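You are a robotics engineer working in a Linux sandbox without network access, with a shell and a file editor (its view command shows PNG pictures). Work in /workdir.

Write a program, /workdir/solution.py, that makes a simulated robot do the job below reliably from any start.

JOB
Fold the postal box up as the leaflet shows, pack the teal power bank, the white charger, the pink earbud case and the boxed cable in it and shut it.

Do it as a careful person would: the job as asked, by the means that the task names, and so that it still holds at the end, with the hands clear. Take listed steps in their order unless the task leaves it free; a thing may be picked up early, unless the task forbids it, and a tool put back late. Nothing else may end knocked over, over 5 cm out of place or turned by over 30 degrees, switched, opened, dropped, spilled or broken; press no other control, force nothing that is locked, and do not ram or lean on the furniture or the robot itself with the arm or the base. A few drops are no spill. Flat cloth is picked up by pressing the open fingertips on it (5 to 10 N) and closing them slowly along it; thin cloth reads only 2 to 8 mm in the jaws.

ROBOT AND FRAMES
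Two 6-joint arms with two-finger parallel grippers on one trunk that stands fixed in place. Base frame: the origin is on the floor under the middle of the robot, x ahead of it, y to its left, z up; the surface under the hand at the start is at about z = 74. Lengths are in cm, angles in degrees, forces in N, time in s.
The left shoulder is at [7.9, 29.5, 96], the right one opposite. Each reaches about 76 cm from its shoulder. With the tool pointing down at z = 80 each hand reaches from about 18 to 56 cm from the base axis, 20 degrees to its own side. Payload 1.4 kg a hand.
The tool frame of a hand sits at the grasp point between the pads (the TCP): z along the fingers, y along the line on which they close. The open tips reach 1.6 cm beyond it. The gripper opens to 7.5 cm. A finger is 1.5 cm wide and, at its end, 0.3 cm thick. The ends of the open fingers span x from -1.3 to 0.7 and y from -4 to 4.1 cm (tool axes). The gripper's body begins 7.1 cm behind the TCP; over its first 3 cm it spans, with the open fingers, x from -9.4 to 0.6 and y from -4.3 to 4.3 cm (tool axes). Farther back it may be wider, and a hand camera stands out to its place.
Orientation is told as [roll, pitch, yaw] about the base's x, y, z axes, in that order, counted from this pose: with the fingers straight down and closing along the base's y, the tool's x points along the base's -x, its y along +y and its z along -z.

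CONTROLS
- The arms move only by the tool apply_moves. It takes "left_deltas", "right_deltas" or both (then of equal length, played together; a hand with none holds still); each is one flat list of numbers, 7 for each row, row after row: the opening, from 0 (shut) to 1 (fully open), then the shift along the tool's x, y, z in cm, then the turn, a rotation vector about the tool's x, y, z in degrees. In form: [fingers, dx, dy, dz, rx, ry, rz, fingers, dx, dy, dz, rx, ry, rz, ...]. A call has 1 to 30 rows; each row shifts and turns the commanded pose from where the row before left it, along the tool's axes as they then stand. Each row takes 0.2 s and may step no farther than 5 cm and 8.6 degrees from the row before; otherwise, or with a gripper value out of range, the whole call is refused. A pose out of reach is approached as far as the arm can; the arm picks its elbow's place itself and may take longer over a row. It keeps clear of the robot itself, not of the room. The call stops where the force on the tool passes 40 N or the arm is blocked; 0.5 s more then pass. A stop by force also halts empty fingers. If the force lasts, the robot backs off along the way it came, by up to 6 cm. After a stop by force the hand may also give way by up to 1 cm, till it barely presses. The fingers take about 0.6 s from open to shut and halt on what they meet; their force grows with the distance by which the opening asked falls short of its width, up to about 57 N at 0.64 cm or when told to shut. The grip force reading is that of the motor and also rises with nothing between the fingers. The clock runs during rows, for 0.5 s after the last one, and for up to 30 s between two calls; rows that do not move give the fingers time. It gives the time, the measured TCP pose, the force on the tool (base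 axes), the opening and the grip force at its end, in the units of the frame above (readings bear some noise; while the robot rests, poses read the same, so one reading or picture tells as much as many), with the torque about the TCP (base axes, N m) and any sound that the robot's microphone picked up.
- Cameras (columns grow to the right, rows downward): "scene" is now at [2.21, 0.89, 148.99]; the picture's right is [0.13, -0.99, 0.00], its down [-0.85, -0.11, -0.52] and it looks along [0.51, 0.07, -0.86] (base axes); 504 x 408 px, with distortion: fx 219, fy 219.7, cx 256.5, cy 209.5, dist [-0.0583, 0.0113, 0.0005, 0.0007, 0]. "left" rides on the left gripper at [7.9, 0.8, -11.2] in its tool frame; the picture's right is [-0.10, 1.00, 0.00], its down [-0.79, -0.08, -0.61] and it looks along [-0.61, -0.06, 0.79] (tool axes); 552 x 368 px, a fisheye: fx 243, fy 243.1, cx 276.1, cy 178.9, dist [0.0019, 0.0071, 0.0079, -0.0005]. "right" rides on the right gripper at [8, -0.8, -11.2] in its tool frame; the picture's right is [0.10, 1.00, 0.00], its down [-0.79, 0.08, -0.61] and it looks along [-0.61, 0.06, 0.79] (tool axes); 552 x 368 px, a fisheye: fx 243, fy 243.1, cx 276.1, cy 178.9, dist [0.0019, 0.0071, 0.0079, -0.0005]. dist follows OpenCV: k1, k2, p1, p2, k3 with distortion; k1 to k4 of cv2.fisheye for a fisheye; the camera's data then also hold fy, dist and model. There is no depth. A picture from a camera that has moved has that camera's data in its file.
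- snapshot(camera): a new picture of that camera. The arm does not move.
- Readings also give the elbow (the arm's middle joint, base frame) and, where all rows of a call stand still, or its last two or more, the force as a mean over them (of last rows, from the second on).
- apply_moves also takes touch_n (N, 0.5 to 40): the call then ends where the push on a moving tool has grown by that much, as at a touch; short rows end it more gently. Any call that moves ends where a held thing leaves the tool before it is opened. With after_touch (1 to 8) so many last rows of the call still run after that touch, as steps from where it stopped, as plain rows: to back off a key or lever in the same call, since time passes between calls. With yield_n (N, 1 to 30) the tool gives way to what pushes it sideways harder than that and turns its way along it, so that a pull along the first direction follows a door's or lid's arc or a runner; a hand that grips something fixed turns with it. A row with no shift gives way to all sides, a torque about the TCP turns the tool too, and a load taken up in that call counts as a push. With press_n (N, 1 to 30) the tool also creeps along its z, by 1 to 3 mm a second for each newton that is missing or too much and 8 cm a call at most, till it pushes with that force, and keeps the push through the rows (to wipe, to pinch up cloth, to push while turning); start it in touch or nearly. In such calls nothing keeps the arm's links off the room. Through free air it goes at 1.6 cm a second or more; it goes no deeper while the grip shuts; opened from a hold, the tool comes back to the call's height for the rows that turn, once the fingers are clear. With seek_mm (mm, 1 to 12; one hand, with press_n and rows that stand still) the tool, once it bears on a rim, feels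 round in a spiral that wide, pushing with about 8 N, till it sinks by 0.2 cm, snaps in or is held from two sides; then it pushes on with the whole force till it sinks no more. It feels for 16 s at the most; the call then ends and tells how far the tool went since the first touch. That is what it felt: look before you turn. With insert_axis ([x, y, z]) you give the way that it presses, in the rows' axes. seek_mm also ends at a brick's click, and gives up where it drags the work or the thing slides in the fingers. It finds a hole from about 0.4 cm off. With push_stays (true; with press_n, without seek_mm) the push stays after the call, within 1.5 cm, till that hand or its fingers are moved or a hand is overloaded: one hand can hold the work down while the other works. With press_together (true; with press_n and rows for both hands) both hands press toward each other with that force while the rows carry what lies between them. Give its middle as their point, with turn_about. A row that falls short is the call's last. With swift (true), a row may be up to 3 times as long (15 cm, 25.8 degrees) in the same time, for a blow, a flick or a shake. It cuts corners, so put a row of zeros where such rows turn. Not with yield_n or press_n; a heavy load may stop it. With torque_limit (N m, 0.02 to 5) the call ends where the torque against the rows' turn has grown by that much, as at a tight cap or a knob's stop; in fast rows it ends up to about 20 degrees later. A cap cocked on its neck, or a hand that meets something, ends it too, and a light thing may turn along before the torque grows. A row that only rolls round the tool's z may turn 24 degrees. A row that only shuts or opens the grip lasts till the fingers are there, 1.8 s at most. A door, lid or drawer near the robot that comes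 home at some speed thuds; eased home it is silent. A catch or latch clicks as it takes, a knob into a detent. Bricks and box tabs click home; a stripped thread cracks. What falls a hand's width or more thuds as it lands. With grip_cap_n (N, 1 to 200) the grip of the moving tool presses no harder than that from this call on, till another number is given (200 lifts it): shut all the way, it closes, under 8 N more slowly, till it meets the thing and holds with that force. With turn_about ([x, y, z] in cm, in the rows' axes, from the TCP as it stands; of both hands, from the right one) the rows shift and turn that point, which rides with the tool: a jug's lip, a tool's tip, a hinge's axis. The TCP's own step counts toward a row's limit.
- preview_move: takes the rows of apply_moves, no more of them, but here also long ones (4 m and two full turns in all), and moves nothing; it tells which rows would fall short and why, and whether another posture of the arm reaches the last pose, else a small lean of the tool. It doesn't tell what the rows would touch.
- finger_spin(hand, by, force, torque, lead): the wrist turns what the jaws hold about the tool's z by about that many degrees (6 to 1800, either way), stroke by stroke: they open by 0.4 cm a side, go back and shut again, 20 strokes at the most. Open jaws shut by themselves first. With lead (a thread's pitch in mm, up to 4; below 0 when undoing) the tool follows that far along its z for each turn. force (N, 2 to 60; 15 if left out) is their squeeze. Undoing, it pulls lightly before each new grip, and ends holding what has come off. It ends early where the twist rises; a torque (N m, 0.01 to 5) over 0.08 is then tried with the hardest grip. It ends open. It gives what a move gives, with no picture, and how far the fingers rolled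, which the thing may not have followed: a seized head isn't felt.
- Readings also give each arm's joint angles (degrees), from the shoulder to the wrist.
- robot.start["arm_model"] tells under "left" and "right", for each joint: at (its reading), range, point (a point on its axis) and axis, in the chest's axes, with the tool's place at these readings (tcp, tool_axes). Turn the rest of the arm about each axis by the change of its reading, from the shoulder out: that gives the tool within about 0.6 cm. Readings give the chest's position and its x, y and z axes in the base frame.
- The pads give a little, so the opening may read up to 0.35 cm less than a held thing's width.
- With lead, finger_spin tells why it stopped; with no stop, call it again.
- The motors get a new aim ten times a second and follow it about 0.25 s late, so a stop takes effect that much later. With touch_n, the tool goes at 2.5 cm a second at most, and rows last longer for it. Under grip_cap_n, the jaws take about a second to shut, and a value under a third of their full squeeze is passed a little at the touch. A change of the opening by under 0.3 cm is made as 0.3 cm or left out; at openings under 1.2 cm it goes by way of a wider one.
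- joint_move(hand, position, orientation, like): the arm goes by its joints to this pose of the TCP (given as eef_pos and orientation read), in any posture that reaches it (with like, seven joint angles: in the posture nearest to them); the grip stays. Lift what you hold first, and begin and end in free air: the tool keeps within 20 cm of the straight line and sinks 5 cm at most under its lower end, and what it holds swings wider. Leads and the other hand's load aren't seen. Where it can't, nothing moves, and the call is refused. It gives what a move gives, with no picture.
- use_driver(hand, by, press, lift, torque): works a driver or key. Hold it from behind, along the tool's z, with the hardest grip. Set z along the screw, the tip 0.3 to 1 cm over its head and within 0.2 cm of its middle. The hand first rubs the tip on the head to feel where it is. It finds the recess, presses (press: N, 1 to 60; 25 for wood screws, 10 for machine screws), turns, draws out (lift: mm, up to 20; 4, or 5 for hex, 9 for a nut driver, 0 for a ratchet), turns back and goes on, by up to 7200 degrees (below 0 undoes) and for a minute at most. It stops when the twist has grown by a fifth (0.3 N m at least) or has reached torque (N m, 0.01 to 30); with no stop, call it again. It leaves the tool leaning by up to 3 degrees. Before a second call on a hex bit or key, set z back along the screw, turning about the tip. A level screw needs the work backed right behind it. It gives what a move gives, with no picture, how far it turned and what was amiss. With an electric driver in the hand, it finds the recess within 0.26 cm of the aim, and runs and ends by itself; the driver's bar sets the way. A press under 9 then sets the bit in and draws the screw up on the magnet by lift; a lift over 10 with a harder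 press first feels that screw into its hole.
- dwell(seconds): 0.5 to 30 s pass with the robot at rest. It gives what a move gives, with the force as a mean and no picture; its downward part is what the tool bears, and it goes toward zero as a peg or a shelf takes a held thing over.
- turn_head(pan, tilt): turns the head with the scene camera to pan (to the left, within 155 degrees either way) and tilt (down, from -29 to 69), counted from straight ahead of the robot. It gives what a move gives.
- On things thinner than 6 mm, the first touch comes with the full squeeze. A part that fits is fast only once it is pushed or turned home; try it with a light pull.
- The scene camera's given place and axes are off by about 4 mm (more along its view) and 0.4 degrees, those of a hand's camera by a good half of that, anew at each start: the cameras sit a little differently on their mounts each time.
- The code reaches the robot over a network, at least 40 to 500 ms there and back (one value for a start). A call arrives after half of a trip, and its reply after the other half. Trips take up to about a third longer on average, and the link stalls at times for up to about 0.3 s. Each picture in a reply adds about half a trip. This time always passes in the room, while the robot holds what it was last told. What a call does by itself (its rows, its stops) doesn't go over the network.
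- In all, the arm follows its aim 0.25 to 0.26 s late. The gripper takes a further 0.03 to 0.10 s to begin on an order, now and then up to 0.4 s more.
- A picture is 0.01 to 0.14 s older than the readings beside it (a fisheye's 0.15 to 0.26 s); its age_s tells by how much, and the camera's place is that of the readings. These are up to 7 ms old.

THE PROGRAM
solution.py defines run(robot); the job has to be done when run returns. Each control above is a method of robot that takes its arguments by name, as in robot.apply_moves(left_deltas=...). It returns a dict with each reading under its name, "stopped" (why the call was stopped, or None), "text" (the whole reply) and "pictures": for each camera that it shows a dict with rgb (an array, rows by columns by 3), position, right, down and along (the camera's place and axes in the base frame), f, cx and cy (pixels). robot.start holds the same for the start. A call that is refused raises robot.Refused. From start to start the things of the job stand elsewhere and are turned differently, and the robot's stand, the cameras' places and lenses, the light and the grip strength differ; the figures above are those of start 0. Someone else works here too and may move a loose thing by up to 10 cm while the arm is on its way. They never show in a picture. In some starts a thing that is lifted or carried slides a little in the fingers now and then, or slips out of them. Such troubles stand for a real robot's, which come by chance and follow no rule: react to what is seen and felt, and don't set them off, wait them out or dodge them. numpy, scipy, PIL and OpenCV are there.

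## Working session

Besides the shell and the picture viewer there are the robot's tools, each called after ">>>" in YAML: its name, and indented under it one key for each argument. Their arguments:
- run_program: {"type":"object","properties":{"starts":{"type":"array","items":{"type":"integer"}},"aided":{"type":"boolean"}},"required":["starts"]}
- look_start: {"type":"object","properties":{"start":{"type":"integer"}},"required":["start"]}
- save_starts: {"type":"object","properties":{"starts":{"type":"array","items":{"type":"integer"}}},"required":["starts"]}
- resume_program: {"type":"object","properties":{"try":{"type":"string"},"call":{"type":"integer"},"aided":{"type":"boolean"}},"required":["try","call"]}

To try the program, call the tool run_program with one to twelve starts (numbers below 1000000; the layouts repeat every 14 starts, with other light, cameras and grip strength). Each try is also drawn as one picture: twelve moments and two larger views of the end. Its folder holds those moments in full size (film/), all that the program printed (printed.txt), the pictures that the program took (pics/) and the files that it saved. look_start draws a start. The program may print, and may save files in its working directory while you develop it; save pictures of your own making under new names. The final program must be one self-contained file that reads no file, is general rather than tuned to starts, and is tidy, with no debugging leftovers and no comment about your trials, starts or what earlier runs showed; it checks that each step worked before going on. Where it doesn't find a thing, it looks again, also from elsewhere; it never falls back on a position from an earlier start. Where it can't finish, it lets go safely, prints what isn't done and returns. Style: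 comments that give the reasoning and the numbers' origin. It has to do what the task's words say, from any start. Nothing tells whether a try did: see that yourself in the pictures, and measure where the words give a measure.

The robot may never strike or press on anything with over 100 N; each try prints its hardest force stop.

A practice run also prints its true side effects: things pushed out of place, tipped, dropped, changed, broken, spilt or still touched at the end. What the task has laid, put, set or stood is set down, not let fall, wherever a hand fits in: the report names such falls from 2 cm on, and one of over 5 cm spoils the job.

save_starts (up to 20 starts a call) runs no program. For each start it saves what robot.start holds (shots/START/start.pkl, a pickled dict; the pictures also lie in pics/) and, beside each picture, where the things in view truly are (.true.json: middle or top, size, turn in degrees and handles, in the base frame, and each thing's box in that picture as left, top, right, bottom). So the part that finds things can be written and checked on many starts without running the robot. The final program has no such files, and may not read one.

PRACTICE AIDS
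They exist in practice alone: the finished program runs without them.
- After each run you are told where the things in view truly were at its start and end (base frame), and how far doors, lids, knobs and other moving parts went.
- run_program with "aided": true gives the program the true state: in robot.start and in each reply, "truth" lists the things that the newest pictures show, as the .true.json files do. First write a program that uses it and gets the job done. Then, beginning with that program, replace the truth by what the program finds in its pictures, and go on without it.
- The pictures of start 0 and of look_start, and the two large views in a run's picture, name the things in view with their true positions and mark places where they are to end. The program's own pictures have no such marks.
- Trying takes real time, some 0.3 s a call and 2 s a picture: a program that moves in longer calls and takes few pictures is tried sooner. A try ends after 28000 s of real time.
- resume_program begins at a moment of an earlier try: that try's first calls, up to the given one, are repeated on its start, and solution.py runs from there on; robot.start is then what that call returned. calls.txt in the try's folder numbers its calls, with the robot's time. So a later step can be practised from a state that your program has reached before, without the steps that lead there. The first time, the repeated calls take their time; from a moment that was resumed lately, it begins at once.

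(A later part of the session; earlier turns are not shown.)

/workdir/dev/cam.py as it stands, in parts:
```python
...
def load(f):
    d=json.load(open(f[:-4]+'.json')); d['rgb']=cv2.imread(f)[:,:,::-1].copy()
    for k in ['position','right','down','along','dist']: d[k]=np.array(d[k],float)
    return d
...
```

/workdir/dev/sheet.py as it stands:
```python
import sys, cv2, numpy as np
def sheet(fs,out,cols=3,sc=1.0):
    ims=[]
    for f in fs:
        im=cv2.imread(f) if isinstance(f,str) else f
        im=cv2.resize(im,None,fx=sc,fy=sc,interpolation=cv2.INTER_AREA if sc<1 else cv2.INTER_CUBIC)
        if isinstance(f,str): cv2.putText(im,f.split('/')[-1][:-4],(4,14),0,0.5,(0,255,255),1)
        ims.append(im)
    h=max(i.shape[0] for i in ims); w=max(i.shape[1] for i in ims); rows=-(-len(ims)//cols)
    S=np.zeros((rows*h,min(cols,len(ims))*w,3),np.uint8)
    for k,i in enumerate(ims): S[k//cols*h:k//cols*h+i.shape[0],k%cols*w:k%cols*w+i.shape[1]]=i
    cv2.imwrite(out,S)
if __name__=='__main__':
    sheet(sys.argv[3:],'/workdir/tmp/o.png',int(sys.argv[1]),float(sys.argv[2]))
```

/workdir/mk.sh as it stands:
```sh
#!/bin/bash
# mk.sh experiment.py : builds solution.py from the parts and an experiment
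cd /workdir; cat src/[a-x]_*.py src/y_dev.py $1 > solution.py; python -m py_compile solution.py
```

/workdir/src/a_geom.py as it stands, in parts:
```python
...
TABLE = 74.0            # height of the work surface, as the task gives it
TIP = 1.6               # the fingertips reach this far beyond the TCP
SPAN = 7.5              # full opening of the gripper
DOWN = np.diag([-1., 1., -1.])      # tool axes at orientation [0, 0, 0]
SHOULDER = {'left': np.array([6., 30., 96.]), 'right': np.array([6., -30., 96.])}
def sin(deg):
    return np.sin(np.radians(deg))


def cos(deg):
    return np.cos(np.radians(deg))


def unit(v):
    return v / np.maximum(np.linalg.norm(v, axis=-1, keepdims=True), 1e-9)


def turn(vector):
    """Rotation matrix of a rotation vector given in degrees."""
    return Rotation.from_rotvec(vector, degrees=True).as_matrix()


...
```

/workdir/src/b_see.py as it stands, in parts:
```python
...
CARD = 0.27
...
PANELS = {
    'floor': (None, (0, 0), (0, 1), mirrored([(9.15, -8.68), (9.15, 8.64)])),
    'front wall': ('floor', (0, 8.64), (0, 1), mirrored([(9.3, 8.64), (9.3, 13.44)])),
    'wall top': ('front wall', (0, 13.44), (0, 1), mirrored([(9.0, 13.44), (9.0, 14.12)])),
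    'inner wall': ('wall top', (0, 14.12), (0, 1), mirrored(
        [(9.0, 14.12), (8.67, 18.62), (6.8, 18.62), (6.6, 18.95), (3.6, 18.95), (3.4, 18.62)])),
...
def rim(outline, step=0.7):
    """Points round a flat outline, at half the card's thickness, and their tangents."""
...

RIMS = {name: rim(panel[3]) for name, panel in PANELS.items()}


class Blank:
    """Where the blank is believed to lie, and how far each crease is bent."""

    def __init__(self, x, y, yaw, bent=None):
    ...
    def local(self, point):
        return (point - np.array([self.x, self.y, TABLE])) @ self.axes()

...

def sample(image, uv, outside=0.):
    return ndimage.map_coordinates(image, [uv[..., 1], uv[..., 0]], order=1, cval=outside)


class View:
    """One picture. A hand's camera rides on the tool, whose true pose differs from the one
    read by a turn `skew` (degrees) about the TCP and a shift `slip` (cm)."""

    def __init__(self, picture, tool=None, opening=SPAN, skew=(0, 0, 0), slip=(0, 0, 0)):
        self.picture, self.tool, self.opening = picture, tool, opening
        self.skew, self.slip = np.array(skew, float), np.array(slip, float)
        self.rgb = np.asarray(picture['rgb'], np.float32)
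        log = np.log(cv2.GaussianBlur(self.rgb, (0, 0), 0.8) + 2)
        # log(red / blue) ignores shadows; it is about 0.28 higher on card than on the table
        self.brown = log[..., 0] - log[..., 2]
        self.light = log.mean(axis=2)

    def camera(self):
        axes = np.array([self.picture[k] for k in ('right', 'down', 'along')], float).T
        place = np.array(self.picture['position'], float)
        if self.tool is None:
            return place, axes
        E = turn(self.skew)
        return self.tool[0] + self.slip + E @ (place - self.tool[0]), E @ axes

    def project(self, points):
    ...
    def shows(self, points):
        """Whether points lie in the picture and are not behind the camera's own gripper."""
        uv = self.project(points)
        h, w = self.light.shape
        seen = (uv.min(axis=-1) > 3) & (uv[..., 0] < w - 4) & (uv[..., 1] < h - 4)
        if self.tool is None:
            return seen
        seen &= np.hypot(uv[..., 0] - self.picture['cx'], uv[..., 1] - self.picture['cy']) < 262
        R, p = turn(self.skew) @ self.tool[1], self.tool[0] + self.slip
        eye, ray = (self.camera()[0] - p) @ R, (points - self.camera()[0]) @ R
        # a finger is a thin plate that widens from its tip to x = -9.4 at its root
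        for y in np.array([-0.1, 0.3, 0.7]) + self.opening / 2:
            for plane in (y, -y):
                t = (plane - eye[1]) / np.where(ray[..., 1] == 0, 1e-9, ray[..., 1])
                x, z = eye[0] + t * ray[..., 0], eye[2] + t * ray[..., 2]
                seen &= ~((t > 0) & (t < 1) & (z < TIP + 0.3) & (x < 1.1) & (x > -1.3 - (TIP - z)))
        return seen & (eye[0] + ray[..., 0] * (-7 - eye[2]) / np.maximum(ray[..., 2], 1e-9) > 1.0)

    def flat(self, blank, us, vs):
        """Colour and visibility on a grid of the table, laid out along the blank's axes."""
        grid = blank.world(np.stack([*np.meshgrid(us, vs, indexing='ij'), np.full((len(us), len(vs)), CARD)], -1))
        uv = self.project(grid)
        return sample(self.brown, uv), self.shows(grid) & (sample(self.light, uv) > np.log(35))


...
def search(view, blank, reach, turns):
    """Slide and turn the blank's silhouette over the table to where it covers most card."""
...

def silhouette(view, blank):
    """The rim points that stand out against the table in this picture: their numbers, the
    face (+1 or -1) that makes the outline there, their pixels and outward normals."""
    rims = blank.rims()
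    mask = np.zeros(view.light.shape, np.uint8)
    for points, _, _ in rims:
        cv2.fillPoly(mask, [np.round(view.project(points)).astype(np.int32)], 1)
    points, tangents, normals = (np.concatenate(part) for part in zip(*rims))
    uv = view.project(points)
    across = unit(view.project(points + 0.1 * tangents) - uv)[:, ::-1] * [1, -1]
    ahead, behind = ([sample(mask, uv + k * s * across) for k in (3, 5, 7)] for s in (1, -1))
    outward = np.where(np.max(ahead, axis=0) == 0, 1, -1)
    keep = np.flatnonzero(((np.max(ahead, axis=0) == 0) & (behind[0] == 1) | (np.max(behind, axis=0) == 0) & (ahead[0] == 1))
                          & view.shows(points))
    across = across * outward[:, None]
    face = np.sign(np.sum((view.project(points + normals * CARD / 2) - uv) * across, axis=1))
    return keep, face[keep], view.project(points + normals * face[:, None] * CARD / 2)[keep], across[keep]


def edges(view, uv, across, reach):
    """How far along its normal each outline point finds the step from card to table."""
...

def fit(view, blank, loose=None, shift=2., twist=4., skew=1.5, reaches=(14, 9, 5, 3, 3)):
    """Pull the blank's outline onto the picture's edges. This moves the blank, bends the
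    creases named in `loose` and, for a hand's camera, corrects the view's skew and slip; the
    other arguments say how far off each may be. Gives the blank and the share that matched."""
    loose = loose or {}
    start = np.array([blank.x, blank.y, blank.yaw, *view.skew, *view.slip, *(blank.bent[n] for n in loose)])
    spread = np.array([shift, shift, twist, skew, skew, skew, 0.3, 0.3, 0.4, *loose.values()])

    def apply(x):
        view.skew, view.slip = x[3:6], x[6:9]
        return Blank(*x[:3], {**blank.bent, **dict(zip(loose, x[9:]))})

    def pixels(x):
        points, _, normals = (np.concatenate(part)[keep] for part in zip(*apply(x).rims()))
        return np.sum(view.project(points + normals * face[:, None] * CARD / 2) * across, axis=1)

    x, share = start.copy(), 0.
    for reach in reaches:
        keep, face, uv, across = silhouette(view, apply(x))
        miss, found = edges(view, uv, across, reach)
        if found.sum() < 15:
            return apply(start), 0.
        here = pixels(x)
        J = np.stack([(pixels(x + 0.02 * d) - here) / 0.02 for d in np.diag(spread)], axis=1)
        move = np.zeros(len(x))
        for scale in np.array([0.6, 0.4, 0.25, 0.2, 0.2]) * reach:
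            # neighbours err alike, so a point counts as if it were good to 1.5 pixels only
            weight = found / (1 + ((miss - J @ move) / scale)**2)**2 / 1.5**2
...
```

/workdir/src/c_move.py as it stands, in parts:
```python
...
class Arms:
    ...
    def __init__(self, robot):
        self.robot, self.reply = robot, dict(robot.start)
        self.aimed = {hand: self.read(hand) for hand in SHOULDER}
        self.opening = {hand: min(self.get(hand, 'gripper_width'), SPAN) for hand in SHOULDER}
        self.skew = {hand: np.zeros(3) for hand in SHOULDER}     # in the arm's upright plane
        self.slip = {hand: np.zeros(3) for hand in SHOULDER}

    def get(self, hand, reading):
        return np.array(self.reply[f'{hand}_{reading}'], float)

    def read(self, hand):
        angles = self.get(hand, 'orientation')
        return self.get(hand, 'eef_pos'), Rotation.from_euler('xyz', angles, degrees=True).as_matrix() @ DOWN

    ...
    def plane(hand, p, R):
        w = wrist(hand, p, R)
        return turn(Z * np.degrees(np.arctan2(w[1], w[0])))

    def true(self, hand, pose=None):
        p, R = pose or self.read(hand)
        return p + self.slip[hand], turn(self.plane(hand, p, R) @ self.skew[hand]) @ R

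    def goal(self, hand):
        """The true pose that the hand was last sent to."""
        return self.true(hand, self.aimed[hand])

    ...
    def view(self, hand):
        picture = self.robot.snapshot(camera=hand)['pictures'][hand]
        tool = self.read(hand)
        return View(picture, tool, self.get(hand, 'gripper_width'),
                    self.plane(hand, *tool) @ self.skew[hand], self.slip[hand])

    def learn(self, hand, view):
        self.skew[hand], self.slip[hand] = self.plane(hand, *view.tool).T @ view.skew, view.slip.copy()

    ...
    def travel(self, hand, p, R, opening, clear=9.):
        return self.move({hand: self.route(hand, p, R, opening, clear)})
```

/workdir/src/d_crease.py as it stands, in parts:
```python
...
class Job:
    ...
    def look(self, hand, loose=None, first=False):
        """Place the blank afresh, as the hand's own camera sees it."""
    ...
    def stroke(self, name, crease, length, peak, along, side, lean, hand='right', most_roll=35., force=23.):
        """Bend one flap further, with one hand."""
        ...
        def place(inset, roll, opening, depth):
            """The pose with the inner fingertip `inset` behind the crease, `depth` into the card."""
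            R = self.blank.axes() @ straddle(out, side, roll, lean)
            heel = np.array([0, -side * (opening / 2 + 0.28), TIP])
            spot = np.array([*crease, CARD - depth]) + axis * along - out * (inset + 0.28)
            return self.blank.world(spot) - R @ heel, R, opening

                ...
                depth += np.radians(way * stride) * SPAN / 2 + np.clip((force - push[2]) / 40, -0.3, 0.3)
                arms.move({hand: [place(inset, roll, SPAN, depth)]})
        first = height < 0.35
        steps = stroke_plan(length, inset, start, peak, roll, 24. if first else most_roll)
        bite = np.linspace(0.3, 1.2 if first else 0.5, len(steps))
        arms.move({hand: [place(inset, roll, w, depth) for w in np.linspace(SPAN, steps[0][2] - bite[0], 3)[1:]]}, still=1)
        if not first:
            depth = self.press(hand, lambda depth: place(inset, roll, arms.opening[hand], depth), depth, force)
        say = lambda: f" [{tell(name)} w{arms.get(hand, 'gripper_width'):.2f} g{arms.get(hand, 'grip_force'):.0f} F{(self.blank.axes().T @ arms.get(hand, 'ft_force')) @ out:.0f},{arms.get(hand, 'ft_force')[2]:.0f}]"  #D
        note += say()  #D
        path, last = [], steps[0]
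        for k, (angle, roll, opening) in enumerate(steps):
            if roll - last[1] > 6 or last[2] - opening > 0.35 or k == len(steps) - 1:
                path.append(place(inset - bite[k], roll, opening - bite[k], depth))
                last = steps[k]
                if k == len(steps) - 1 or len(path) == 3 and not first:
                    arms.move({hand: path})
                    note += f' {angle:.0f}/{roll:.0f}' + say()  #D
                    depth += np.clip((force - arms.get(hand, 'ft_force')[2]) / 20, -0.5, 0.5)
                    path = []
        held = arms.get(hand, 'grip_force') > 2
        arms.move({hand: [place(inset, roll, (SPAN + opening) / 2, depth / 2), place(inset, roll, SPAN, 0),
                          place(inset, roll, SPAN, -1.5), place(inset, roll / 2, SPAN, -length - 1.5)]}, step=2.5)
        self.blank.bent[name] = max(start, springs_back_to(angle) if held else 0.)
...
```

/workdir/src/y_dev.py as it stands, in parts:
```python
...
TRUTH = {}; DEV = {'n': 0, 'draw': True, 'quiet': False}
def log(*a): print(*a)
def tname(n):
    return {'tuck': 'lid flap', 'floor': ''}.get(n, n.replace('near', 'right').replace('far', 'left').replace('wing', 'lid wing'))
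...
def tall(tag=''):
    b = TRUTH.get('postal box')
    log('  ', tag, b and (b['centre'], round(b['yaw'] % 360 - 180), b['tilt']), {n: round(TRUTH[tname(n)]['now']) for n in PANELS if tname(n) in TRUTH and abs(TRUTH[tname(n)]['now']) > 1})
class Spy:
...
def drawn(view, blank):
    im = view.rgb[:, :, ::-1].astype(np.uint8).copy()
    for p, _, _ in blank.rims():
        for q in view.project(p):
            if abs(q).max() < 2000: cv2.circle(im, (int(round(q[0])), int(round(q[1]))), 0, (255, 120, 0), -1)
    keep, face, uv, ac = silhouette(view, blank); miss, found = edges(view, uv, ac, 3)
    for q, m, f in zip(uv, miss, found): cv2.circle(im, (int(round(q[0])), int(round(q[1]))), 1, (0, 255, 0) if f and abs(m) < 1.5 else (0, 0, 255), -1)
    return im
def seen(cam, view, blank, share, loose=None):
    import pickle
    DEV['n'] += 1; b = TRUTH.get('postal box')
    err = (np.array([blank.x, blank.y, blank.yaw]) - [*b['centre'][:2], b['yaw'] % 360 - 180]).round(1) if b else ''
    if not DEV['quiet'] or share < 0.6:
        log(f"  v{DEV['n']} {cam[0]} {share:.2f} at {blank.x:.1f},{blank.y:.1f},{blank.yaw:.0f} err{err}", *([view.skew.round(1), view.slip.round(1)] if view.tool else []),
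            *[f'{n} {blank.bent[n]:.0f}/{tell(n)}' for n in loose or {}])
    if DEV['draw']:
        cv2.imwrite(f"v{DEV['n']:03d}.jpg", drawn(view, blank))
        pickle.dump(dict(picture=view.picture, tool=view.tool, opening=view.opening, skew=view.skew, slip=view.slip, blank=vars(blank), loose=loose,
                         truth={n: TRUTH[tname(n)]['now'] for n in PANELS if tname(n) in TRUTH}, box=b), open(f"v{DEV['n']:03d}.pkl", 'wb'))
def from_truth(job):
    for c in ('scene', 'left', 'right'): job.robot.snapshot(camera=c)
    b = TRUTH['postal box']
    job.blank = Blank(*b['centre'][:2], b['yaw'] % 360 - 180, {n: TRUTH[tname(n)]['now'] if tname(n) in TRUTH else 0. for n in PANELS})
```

View /workdir/tmp/o.png

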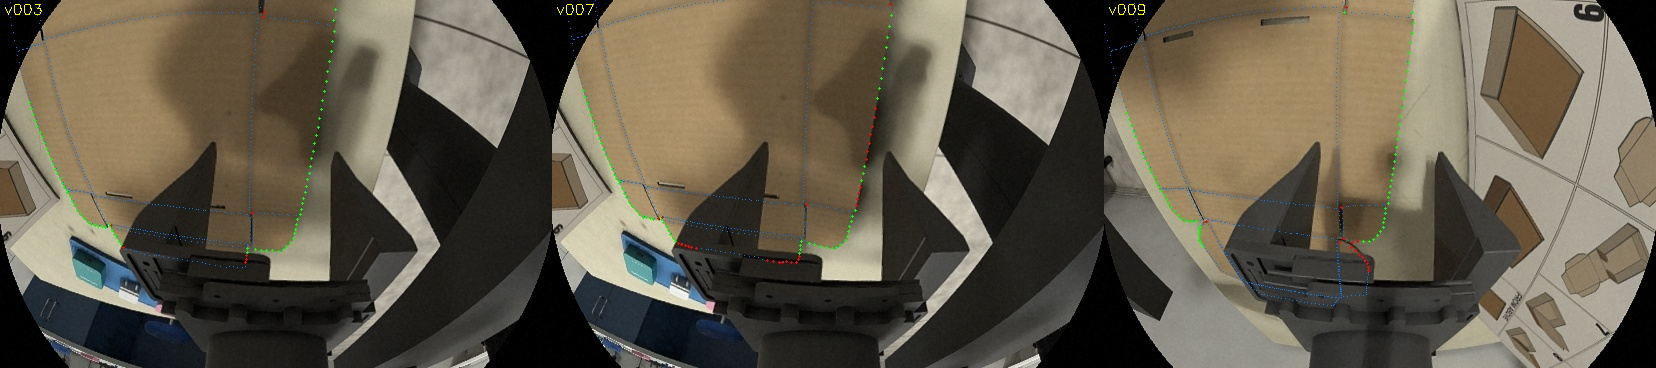

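```bash
cd /workdir; cat > tmp/a.py <<'E'
import sys,pickle; sys.path.insert(0,'dev')
exec(open('src/a_geom.py').read()); exec(open('src/b_see.py').read())
from sheet import sheet
ims=[]
for i in (0,1,2,5):
  d=pickle.load(open(f'shots/{i}/start.pkl','rb'))
  for h in('right','left'):
    R=Rotation.from_euler('xyz',d[h+'_orientation'],degrees=True).as_matrix()@DOWN; p=np.array(d[h+'_eef_pos']); w=d[h+'_gripper_width']
    v=View(d['pictures'][h],(p,R)); pl,ax=v.camera(); 
    if h=='right': print(i,((pl-p)@R).round(2),(R.T@ax[:,2]).round(3),d['pictures'][h]['f'],d['pictures'][h]['cx'],d['pictures'][h]['cy'],w)
    for s in(-1,1):
        c=v.project(p+R@[0.7,s*(w/2+.14),1.6]); x0,y0=int(c[0])-24,int(c[1])-12
        im=cv2.resize(np.clip(v.rgb[y0:y0+56,x0:x0+48,::-1]*1.5,0,255).astype(np.uint8),None,fx=4,fy=4,interpolation=cv2.INTER_CUBIC)
        for x in(0.7,-0.7):
          for y in(0,0.28):
            q=(v.project(p+R@[x,s*(w/2+y),1.6])-[x0,y0]+.5)*4; cv2.circle(im,tuple(q.astype(int).tolist()),2,(0,0,255),-1)
        ims.append(im)
sheet(ims,'tmp/o.png',8)
E
python tmp/a.py
```

```text
0 [  8.02  -0.66 -11.24] [-0.609  0.06   0.791] 243.0 276.1 178.9 7.51
1 [  7.8   -0.69 -11.21] [-0.609  0.06   0.791] 243.0 276.1 178.9 7.5
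2 [  7.87  -0.92 -11.23] [-0.61   0.057  0.791] 243.0 276.1 178.9 7.5
5 [  7.85  -0.67 -11.18] [-0.61   0.059  0.79 ] 243.0 276.1 178.9 7.49
```

View /workdir/tmp/o.png

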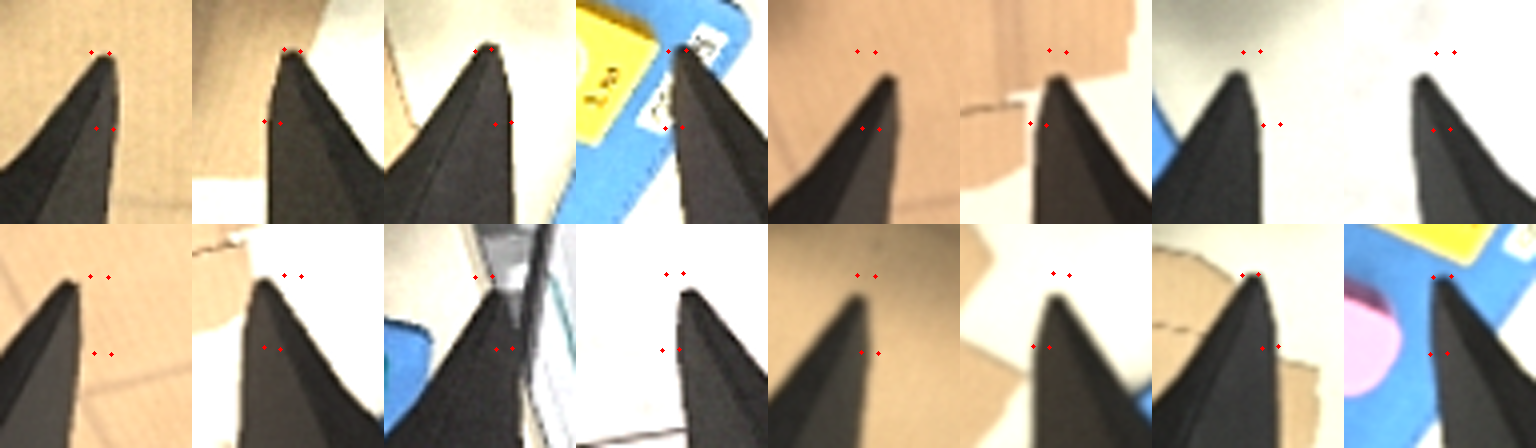

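```bash
cd /workdir; python - <<'E'
s=open('src/b_see.py').read()
s=s.replace('''    read by a turn `skew` (degrees) about the TCP and a shift `slip` (cm)."""

    def __init__(self, picture, tool=None, opening=SPAN, skew=(0, 0, 0), slip=(0, 0, 0)):
        self.picture, self.tool, self.opening = picture, tool, opening
        self.skew, self.slip = np.array(skew, float), np.array(slip, float)''','''    read by a turn `skew` (degrees) about the TCP and a shift `slip` (cm); the camera sits
    `mount` (cm, tool axes) off its given place."""

    def __init__(self, picture, tool=None, opening=SPAN, skew=(0, 0, 0), slip=(0, 0, 0), mount=(0, 0, 0)):
        self.picture, self.tool, self.opening = picture, tool, opening
        self.skew, self.slip, self.mount = (np.array(v, float) for v in (skew, slip, mount))''')
s=s.replace("E @ (place - self.tool[0]), E @ axes","E @ (place - self.tool[0] + self.tool[1] @ self.mount), E @ axes")
a=s.index("        # a finger is a thin plate"); b=s.index("    def flat(")
s=s[:a]+'''        # a finger is a wedge that grows from its tip to 10 cm by 2 cm at its root
        for depth in np.arange(0, 9, 0.5):
            t = (TIP - depth - eye[2]) / np.maximum(ray[..., 2], 1e-9)
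            x, y = eye[0] + t * ray[..., 0], abs(eye[1] + t * ray[..., 1]) - self.opening / 2
            seen &= ~((t < 1) & (x < 1.2) & (x > -1.2 - depth) & (y > -0.25) & (y < 0.6 + 0.22 * depth))
        return seen & ((x > 1.2) | (t > 1) | (abs(y + self.opening / 2) > 6) | (x < -1.2 - depth) & False | (x > -3.5) & (y < -0.25))

    def find_mount(self):
        """The camera's offset on the open gripper, from where the fingertips show; or None."""
        p, R = self.tool
        tips = p + self.slip + np.array([[APEX[0], s * (self.opening / 2 + APEX[1]), TIP] for s in (-1, 1)]) @ (turn(self.skew) @ R).T
        found = []
        for u, v in self.project(tips):
            patch = cv2.resize(cv2.getRectSubPix(self.rgb.mean(axis=2), (40, 40), (u, v + 6)), (160, 160))
            dark, bright = np.percentile(patch[110:], 15), np.median(patch[:20])
            labels, _ = ndimage.label(patch < (dark + bright) / 2)
            rows, columns = np.nonzero(labels == np.argmax(np.bincount(labels[140:].ravel())[1:]) + 1) if labels[140:].any() else ((), ())
            if bright < dark + 25 or len(rows) == 0 or rows.min() < 8:
                return None
            top = rows < rows.min() + 10
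            found.append([u + (columns[top].mean() - 79.5) / 4, v + 6 + (rows[top].mean() - 79.5) / 4])
        self.found = np.array(found)  #D
        axes = turn(self.skew) @ R
        J = np.stack([(self.project(tips - 0.1 * a) - self.project(tips)).ravel() / 0.1 for a in axes.T], axis=1)
        miss = (found - self.project(tips)).ravel()
        offset = np.linalg.solve(J.T @ J + 2 * np.eye(3), J.T @ miss)
        return self.mount + offset if np.abs(miss - J @ offset).max() < 1.2 else None

'''+s[b:]
s=s.replace("def sample(image","APEX = (0.5, 0.14)      # where a fingertip's point shows: tool x, and y beyond the pad\n\n\ndef sample(image")
open('src/b_see.py','w').write(s)
E
cat > tmp/a.py <<'E'
import sys,pickle,json; sys.path.insert(0,'dev')
exec(open('src/a_geom.py').read()); exec(open('src/b_see.py').read())
from sheet import sheet
M={'left':[],'right':[]}; errs=[]
for i in range(14):
  d=pickle.load(open(f'shots/{i}/start.pkl','rb')); out=str(i)
  b=[t for t in json.load(open(f'shots/{i}/pics/000_scene.true.json'))['things'] if t['name']=='postal box'][0]; tr=np.array([*b['centre'][:2],(b['yaw'])%360-180])
  for h in('left','right'):
    R=Rotation.from_euler('xyz',d[h+'_orientation'],degrees=True).as_matrix()@DOWN; p=np.array(d[h+'_eef_pos']); w=d[h+'_gripper_width']
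    v=View(d['pictures'][h],(p,R),w); m=v.find_mount(); out+=f' {None if m is None else m.round(2)}'
    if m is not None: M[h].append(m)
  e=[]
  for mm in([0,0,0],m if m is not None else [0,0,0]):
    v=View(d['pictures'][h],(p,R),w,mount=mm); B,sh=fit(v,Blank(*tr),None,0.01,0.1,4,(28,20,14,9,5,3,3)); e.append(v.slip); out+=f' slip {v.slip.round(2)}'
  errs.append(e); print(out)
for h in M: print(h,np.mean(M[h],0).round(2),np.std(M[h],0).round(2))
print(np.mean(errs,0).round(2),np.std(errs,0).round(2))
ims=[]
for f in('runs/032_start0/v003.pkl','runs/032_start0/v009.pkl'):
    q=pickle.load(open(f,'rb')); v=View(q['picture'],q['tool'],q['opening']); pl,ax=v.camera()
    g=np.stack(np.meshgrid(np.linspace(-1.3,1.3,200),np.linspace(-.8,.8,120)),-1); r=np.linalg.norm(g,axis=-1,keepdims=True)
    P=pl+30*np.concatenate([g/r*np.sin(r),np.cos(r)],-1)@ax.T; uv=v.project(P[~v.shows(P)]); im=v.rgb[:,:,::-1].astype(np.uint8).copy()
    for u in uv: cv2.circle(im,(int(u[0]),int(u[1])),0,(0,0,255),-1)
    ims.append(im)
sheet(ims,'tmp/o.png',2)
E
python tmp/a.py
```

```text
0 [-0.24 -0.1   0.05] [-0.03 -0.04 -0.04] slip [-0.63  0.73  0.42] slip [-0.65  0.74  0.41]
1 [0.2  0.34 0.09] [ 0.46 -0.22 -0.25] slip [-0.93 -0.06  0.67] slip [-0.63  0.15  0.37]
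2 None [-0.07  0.49  0.11] slip [-0.05  0.45  0.22] slip [-0.13  0.06  0.29]
3 None [-0.41 -0.09  0.16] slip [ 0.14 -0.36 -0.23] slip [-0.23 -0.26 -0.07]
4 None [-0.33 -0.3   0.38] slip [ 0.01 -0.6  -0.22] slip [-0.29 -0.35  0.19]
5 [-0.11 -0.03 -0.02] [0.08 0.09 0.37] slip [-0.42  0.26 -0.01] slip [-0.35  0.23  0.28]
6 [-0.23 -0.01  0.31] [-0.25  0.11  0.2 ] slip [ 0.21 -0.36 -0.07] slip [ 0.07 -0.28  0.06]
7 [-0.17  0.   -0.06] [-0.26  0.16  0.34] slip [-0.63  0.55  0.15] slip [-0.83  0.5   0.43]
8 [0.16 0.08 0.2 ] [-0.12 -0.17 -0.07] slip [-0.18 -0.17  0.4 ] slip [-0.22 -0.15  0.39]
9 [ 0.09  0.05 -0.07] [ 0.    0.11 -0.02] slip [-0.08 -0.41  0.1 ] slip [-0.06 -0.45  0.06]
10 [-0.46  0.08  0.58] [-0.04  0.24  0.4 ] slip [-0.37  0.1  -0.19] slip [-0.42 -0.04  0.15]
11 [-0.23 -0.08  0.41] [-0.32  0.15  0.48] slip [-0.16  0.15 -0.1 ] slip [-0.48  0.09  0.29]
12 [ 0.02 -0.24  0.13] None slip [-0.25  0.19  0.05] slip [-0.25  0.19  0.05]
13 [0.29 0.25 0.2 ] [-0.04 -0.05  0.51] slip [-0.32 -0.08 -0.29] slip [-0.38 -0.03  0.19]
left [-0.06  0.03  0.16] [0.22 0.15 0.2 ]
right [-0.1   0.04  0.2 ] [0.22 0.2  0.23]
[[-0.26  0.03  0.06]
 [-0.35  0.03  0.22]] [[0.31 0.38 0.27]
 [0.24 0.32 0.15]]
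```

View /workdir/tmp/o.png

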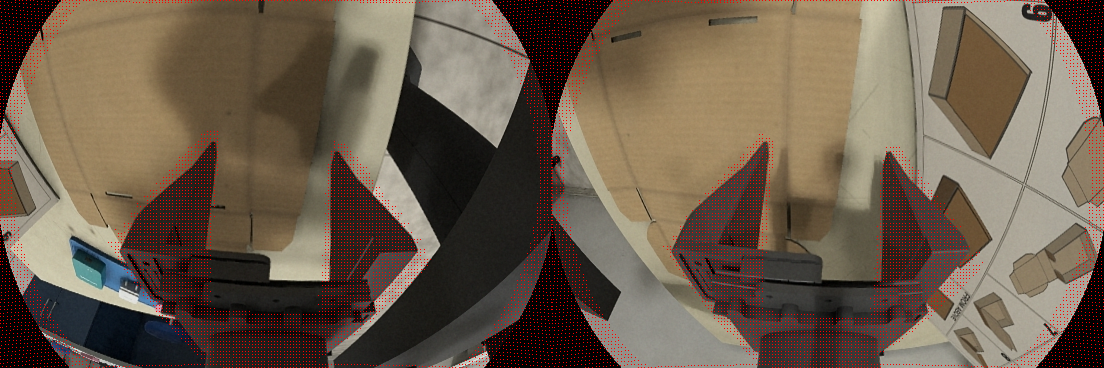

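```bash
cd /workdir; python - <<'E'
s=open('src/b_see.py').read()
s=s.replace("APEX = (0.5, 0.14)","APEX = (0.46, 0.19)")
a=s.index("        return seen & ((x > 1.2)"); b=s.index("    def find_mount")
s=s[:a]+"        return seen & ((uv[..., 1] < 244) | (abs(uv[..., 0] - self.picture['cx']) > 165))    # the gripper's body\n\n"+s[b:]
s=s.replace('''RIMS = {name: rim(panel[3]) for name, panel in PANELS.items()}
''','''RIMS = {name: rim(panel[3]) for name, panel in PANELS.items()}
OWNER = np.concatenate([[k] * len(RIMS[name][0]) for k, name in enumerate(PANELS)])
# creases show as darker lines; the wall top's two lie too close together to tell apart
LINED = np.concatenate([(abs((RIMS[name][0][:, :2] - crease) @ out) < 0.12) & (name not in ('floor', 'wall top', 'inner wall'))
                        for name, (_, crease, out, _) in PANELS.items()])
''')
a=s.index("def silhouette("); b=s.index("def fit(")
s=s[:a]+'''def marks(view, blank):
    """The rim points that this picture should show: on the outline against the table, or on
    a crease line. Gives their numbers, the face (+1 or -1) on which they show, their pixels,
    their normals there and, for a line, half its width in pixels."""
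    rims, eye = blank.rims(), view.camera()[0]
    shown = np.zeros(view.light.shape, np.uint8)
    raised = [np.ptp(points[:, 2]) > 0.8 or points[0, 2] > TABLE + 1 for points, _, _ in rims]
    for k in sorted(range(len(rims)), key=lambda k: (raised[k], -np.linalg.norm(rims[k][0].mean(axis=0) - eye))):
        cv2.fillPoly(shown, [np.round(view.project(rims[k][0])).astype(np.int32)], 1 + int(raised[k]))
    points, tangents, normals = (np.concatenate(part) for part in zip(*rims))
    uv = view.project(points)
    across = unit(view.project(points + 0.1 * tangents) - uv)[:, ::-1] * [1, -1]
    ahead, behind = (np.array([sample(shown, uv + k * s * across, 0) for k in (3, 5, 7)]) for s in (1, -1))
    outline = ~ahead.any(axis=0) & (behind[0] > 0) | ~behind.any(axis=0) & (ahead[0] > 0)
    across = across * np.where(ahead.any(axis=0), -1, 1)[:, None]
    width = abs(np.sum((view.project(points + 0.45 * np.cross(normals, tangents)) - uv) * across, axis=1))
    line = LINED & (ahead[1] == 1) & (behind[1] == 1) & (width > 2.2)
    face = np.where(line, 1, np.sign(np.sum((view.project(points + normals * CARD / 2) - uv) * across, axis=1)))
    keep = np.flatnonzero((outline | line) & view.shows(points))
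    uv = view.project(points + normals * face[:, None] * CARD / 2)
    return keep, face[keep], uv[keep], across[keep], (width * line)[keep]


def match(view, uv, across, width, reach):
    """How far along its normal each mark finds its edge or line, and whether it does."""
    offsets = np.arange(-reach, reach + 1.)
    path, normal = uv[:, None] + offsets[:, None] * across[:, None], across[:, None]
    step = np.mean([sample(view.brown, path - k * normal) - sample(view.brown, path + k * normal) for k in (1, 2, 3)], axis=0)
    step *= np.minimum(sample(view.light, path - 3 * normal), sample(view.light, path + 3 * normal)) > np.log(35)
    wide = normal * width[:, None, None]
    left, middle, right = (np.mean([sample(view.light, path + s * wide + t * wide[..., ::-1] * [1, -1])
                                    for t in (-1, -0.5, 0, 0.5, 1)], axis=0) for s in (-1, 0, 1))
    # a crease is some 6 % darker than the card on both sides; scaled to count like an edge
    groove = 4.5 * ((left + right) / 2 - middle - 0.3 * abs(left - right))
    step = np.where(width[:, None] > 0, groove * (groove < 0.8), step)
    at = np.argmax(np.minimum(step, 0.35) * (1 - 0.4 * (offsets / reach)**2), axis=1)
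    near = np.clip(at[:, None] + np.arange(-2, 3), 0, 2 * reach)
    top = np.take_along_axis(step, near, axis=1)
    weight = np.maximum(top - 0.6 * top.max(axis=1, keepdims=True), 1e-6)
    return np.sum(weight * near, axis=1) / weight.sum(axis=1) - reach, top.max(axis=1) > 0.11


'''+s[b:]
s=s.replace('''        keep, face, uv, across = silhouette(view, apply(x))
        miss, found = edges(view, uv, across, reach)''','''        keep, face, uv, across, width = marks(view, apply(x))
        miss, found = match(view, uv, across, width, reach)''')
s=s.replace("def sample(image, uv, outside=0.):\n    return ndimage.map_coordinates(image, [uv[..., 1], uv[..., 0]], order=1, cval=outside)","def sample(image, uv, order=1):\n    return ndimage.map_coordinates(image, [uv[..., 1], uv[..., 0]], order=order)")
open('src/b_see.py','w').write(s)
s=open('src/y_dev.py').read()
s=s.replace("keep, face, uv, ac = silhouette(view, blank); miss, found = edges(view, uv, ac, 3)","keep, face, uv, ac, wd = marks(view, blank); miss, found = match(view, uv, ac, wd, 3)")
s=s.replace("skew=view.skew, slip=view.slip,","skew=view.skew, slip=view.slip, mount=view.mount,")
open('src/y_dev.py','w').write(s)
s=open('src/c_move.py').read()
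s=s.replace('''        self.slip = {hand: np.zeros(3) for hand in SHOULDER}
''','''        self.slip = {hand: np.zeros(3) for hand in SHOULDER}
        self.mounts = {hand: [] for hand in SHOULDER}
''')
a=s.index("        return View(picture, tool"); b=s.index("    def learn")
s=s[:a]+'''        view = View(picture, tool, self.get(hand, 'gripper_width'),
                    self.plane(hand, *tool) @ self.skew[hand], self.slip[hand])
        mount = view.find_mount() if view.opening > SPAN - 0.2 else None
        if mount is not None:
            self.mounts[hand].append(mount)
        if self.mounts[hand]:
            view.mount = np.median(self.mounts[hand], axis=0)
        return view

'''+s[b:]
open('src/c_move.py','w').write(s)
E
cat > dev/re.py <<'E'
E
rm dev/re.py; cat > dev/refit.py <<'E'
import sys,pickle,glob; sys.path.insert(0,'/workdir/dev')
for f in('a_geom','b_see','y_dev'): exec(open(f'/workdir/src/{f}.py').read())
from sheet import sheet
def load(f):
    q=pickle.load(open(f,'rb')); v=View(q['picture'],q['tool'],q['opening'],q['skew'],q['slip'],q.get('mount',(0,0,0)))
    return q,v,Blank(**q['blank'])
E
cat > tmp/a.py <<'E'
exec(open('dev/refit.py').read())
ims=[]
for f in sorted(glob.glob('runs/032_start0/v*.pkl'))[2:]:
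    q,v,B=load(f); v.slip=np.array([-.2,.2,.2]); m=v.find_mount(); v.mount=m if m is not None else v.mount
    n=list(q['loose'])[0]; B.bent={k:q['truth'].get(k,0) for k in PANELS}; B.bent[n]+=4
    B,_=search(v,B,4,(-4,0,4)); B,sh=fit(v,B,q['loose'],reaches=(20,14,9,5,3,3)); b=q['box']
    print(f[-8:-4],None if m is None else m.round(2),round(sh,2),(np.array([B.x,B.y,B.yaw])-[*b['centre'][:2],b['yaw']%360-180]).round(1),v.skew.round(1),v.slip.round(2),n,round(B.bent[n],1),q['truth'][n]); ims.append(drawn(v,B))
sheet([ims[4],ims[6]],'tmp/o.png',2)
E
python tmp/a.py
```

```text
v003 [ 0.21  0.01 -0.25] 0.9 [ 0.4 -0.4  0.3] [ 2.5 -3.4 -2.5] [-0.19  0.21 -0.01] near side -1.2 0.0
v004 [ 0.21 -0.05 -0.31] 0.92 [ 0.4 -0.5  0. ] [ 2.7 -3.3 -2.5] [-0.19  0.21  0.03] near side -0.2 0.1
v005 [ 0.2   0.04 -0.25] 0.87 [ 0.4 -0.5  0.1] [ 2.7 -3.3 -2.5] [-0.2   0.21  0.01] near side 3.2 2.7
v006 [ 0.23  0.   -0.31] 0.82 [ 0.4 -0.5  0.2] [ 2.6 -3.4 -2.5] [-0.2   0.21 -0.07] near side 7.5 6.6
v007 [ 0.22  0.02 -0.37] 0.86 [ 0.5 -0.5  0.5] [ 2.7 -3.6 -2.5] [-0.2   0.21 -0.04] near side 10.2 10.3
v008 [-0.04  0.17 -0.24] 0.91 [0.1 0.1 0.1] [ 0.3 -4.4 -2.5] [-0.19  0.21  0.24] far side -5.6 0.2
v009 [-0.03  0.13 -0.28] 0.83 [-1.4 -0.1  0.3] [ 0.7 -5.4 -2.6] [-0.19  0.22  0.94] far side -6.0 0.1
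v010 [-0.02  0.19 -0.31] 0.9 [-0.5 -0.1  0.7] [ 0.4 -5.  -2.1] [-0.2   0.24  0.46] far side -4.0 0.1
v011 [-0.05  0.12 -0.22] 0.8 [-1.4 -0.1  0.1] [ 0.7 -5.4 -2.3] [-0.2   0.24  1.  ] far side -5.1 0.9
v012 [-0.    0.21 -0.32] 0.91 [-0.4  0.   0.3] [ 0.4 -5.  -2.2] [-0.2   0.24  0.38] far side -4.4 0.1
```

View /workdir/tmp/o.png

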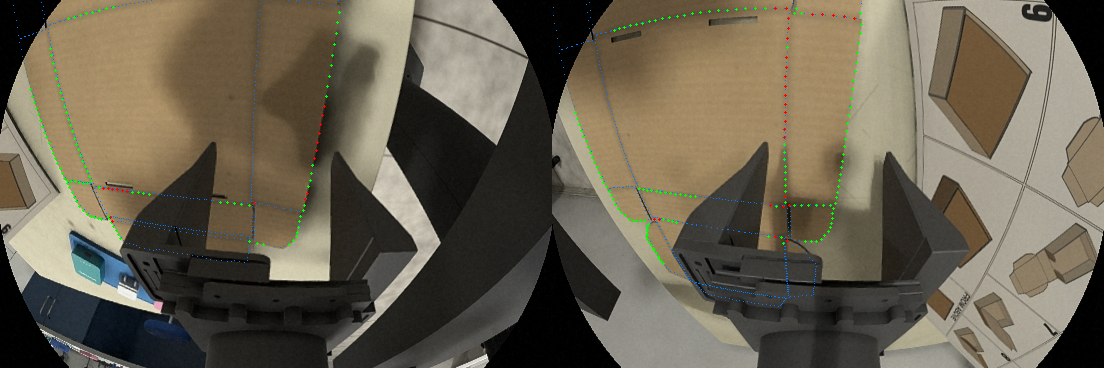

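```bash
cd /workdir; cat > tmp/a.py <<'E'
exec(open('dev/refit.py').read())
from scipy.optimize import least_squares
ims=[]
for f in sorted(glob.glob('runs/032_start0/v*.pkl'))[1:]:
    q,v,B=load(f); v.slip=np.array([-.2,.2,.0]); m=v.find_mount(); v.mount=m if m is not None else v.mount
    B.bent={k:q['truth'].get(k,0) for k in PANELS}; b=q['box']; B.x,B.y=b['centre'][:2]
    B,sh=fit(v,B,None,reaches=(20,14,9,5,3,3))
    keep,face,uv,ac,wd=marks(v,B); miss,found=match(v,uv,ac,wd,5); pic=dict(v.picture); x0=np.r_[B.x,B.y,v.skew,v.slip[2],0,0,0]
    def res(x):
        v.picture={**pic,'f':pic['f']*(1+x[6]/100),'fy':pic['fy']*(1+x[6]/100),'cx':pic['cx']+x[7],'cy':pic['cy']+x[8]}; v.skew=x[2:5]; v.slip[2]=x[5]
        P,_,N=(np.concatenate(p)[keep] for p in zip(*Blank(x[0],x[1],B.yaw,B.bent).rims()))
        return np.r_[(((v.project(P+N*face[:,None]*CARD/2)-uv)*ac).sum(1)-miss)[found],x[7:]*.3]
    r0=res(x0); r=least_squares(res,x0,loss='cauchy',f_scale=0.7)
    print(f[-8:-4],q['picture']['age_s'],round(sh,2),(x0[:2]-b['centre'][:2]).round(1),x0[2:6].round(1),'->',(r.x[:2]-b['centre'][:2]).round(1),r.x[2:].round(1),np.median(abs(r0)).round(2),np.median(abs(r.fun)).round(2), {k:a for k,a in q['truth'].items() if abs(a)>1})
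E
python tmp/a.py
```

```text
v002 0.214 0.98 [ 0.5 -0.9] [ 2.2 -4.2 -2.4  0. ] -> [ 0.4 -0.8] [ 2.2 -4.2 -2.4 -0.1 -0.3 -0.3 -0.2] 0.24 0.27 {}
v003 0.223 0.9 [ 0.3 -0.4] [ 2.5 -3.4 -2.5  0. ] -> [ 0.1 -0.2] [ 0.4 -2.3 -2.5 -0.8 -3.2 -1.3 -9.5] 0.31 0.25 {}
v004 0.224 0.91 [ 0.4 -0.5] [ 2.8 -3.3 -2.5  0. ] -> [-0.2 -0.9] [ 2.2 -4.1 -3.3 -0.4 -2.8 -8.4 -0.7] 0.33 0.26 {}
v005 0.215 0.87 [ 0.4 -0.5] [ 2.7 -3.4 -2.4 -0. ] -> [-0.3 -1.1] [ 2.3 -4.5 -3.5 -0.5 -3.1 -9.9 -0. ] 0.32 0.28 {'near side': 2.7}
v006 0.211 0.8 [ 0.4 -0.5] [ 2.6 -3.6 -2.4 -0.1] -> [-0.3 -1.1] [ 2.2 -4.3 -3.3 -0.7 -3.6 -9.  -0.1] 0.38 0.32 {'near side': 6.6}
v007 0.238 0.85 [ 0.4 -0.5] [ 2.7 -3.6 -2.5 -0. ] -> [ 0.1 -0.9] [ 2.1 -3.8 -3.  -0.5 -2.6 -5.1 -1.6] 0.3 0.25 {'near side': 10.3}
v008 0.223 0.89 [0.1 0. ] [ 0.3 -4.8 -2.5  0.4] -> [ 0.1 -0.3] [  3.8  -6.7  -2.2  -0.5  -3.4   2.2 -14. ] 0.4 0.25 {'near side': 13.9}
v009 0.228 0.78 [-1.4 -0.1] [ 0.7 -5.5 -2.6  1. ] -> [-1.5 -0.3] [ 2.4 -8.2 -1.6  0.9 -2.3  4.8 -6.1] 0.32 0.28 {'near side': 13.9}
v010 0.231 0.9 [-0.5 -0.1] [ 0.4 -5.3 -2.5  0.6] -> [-0.3 -0.5] [  3.8  -6.8  -2.6  -0.4  -3.1   0.7 -15.1] 0.33 0.29 {'near side': 13.9}
v011 0.23 0.77 [-1.4 -0.1] [ 0.7 -5.4 -2.6  1. ] -> [-1.3 -0.2] [ 2.3 -8.  -1.8  0.9 -2.3  3.5 -5.6] 0.35 0.26 {'near side': 13.9}
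v012 0.223 0.86 [-0.4 -0. ] [ 0.4 -5.2 -2.5  0.5] -> [-0.2 -0.6] [  4.5  -7.   -2.7  -0.6  -3.5   1.  -18.2] 0.3 0.29 {'near side': 13.9, 'far back ear': 1.3}
```

```bash
cd /workdir; python - <<'E'
s=open('src/c_move.py').read()
s=s.replace('''        picture = self.robot.snapshot(camera=hand)''','''        self.reply.update(self.robot.dwell(seconds=0.5))    # the picture is older than its pose
        picture = self.robot.snapshot(camera=hand)''')
open('src/c_move.py','w').write(s)
s=open('src/d_crease.py').read()
s=s.replace('''{arms.get(hand, 'ft_force')[2]:.0f}]"  #D''','''{arms.get(hand, 'ft_force')[2]:.0f}]" + probe(self, hand, name, crease, length, side)  #D''')
s=s.replace("len(path) == 3 and not first","len(path) == DEV.get('chunk', 3) and not first")
open('src/d_crease.py','w').write(s)
E
cat >> src/y_dev.py <<'E'
def probe(job, hand, name, crease, L, side):
    if not DEV.get('probe'): return ''
    a = job.arms; v = a.view(hand); th = TRUTH[tname(name)]['now']; out = np.array([*PANELS[name][2], 0.])
    B = Blank(job.blank.x, job.blank.y, job.blank.yaw, {n: TRUTH[tname(n)]['now'] if tname(n) in TRUTH else 0. for n in PANELS})
    B, _ = search(v, B, 3, (0,)); B, sh = fit(v, B, None, skew=2.5, reaches=(14, 9, 5, 3, 3)); DEV['n'] += 1; cv2.imwrite(f"p{DEV['n']:03d}.jpg", v.rgb[:, :, ::-1])
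    p, R = v.tool[0] + v.slip, turn(v.skew) @ v.tool[1]; w = v.opening
    two = lambda q: np.array([(B.local(q) - [*crease, 0]) @ out, B.local(q)[2]])
    A, Bt = two(p + R @ [0, -side * w / 2, TIP]), two(p + R @ [0, side * w / 2, TIP]); e = unit(Bt - A)
    E = np.array([L * cos(th) + .135 * sin(th), .135 + L * sin(th) - .135 * cos(th)]) - Bt
    rd = np.degrees(np.arcsin(side * a.true(hand)[1][2, 1])); cm = np.degrees(np.arcsin(side * a.goal(hand)[1][2, 1]))
    lag = B.axes().T @ (a.read(hand)[0] - a.aimed[hand][0])
    return f"\n        p{DEV['n']} {sh:.2f} th{th:.0f} A{A.round(2)} roll {np.degrees(np.arctan2(e[1], e[0])):.1f} read {rd:.1f} cmd {cm:.1f} edge pen {E @ e:.2f} up {E @ [-e[1], e[0]]:.2f} lag {lag @ out:.2f},{lag[2]:.2f} box {B.x:.2f}"
E
cat > tmp/e.py <<'E'
def run(robot):
    job = Job(Spy(robot)); job.arms.travel('right', np.array([36,-14,92.]), DOWN, 7.5); from_truth(job); job.look('right', first=True)
    DEV.update(probe=True, chunk=1)
    job.stroke('near side', (-9.15, 0), 4.85, 135, 0, 1, 0)
    job.stroke('far side', (9.15, 0), 4.85, 135, 0, 1, 0)
    tall()
E
./mk.sh tmp/e.py
```

```text
(no output)
```

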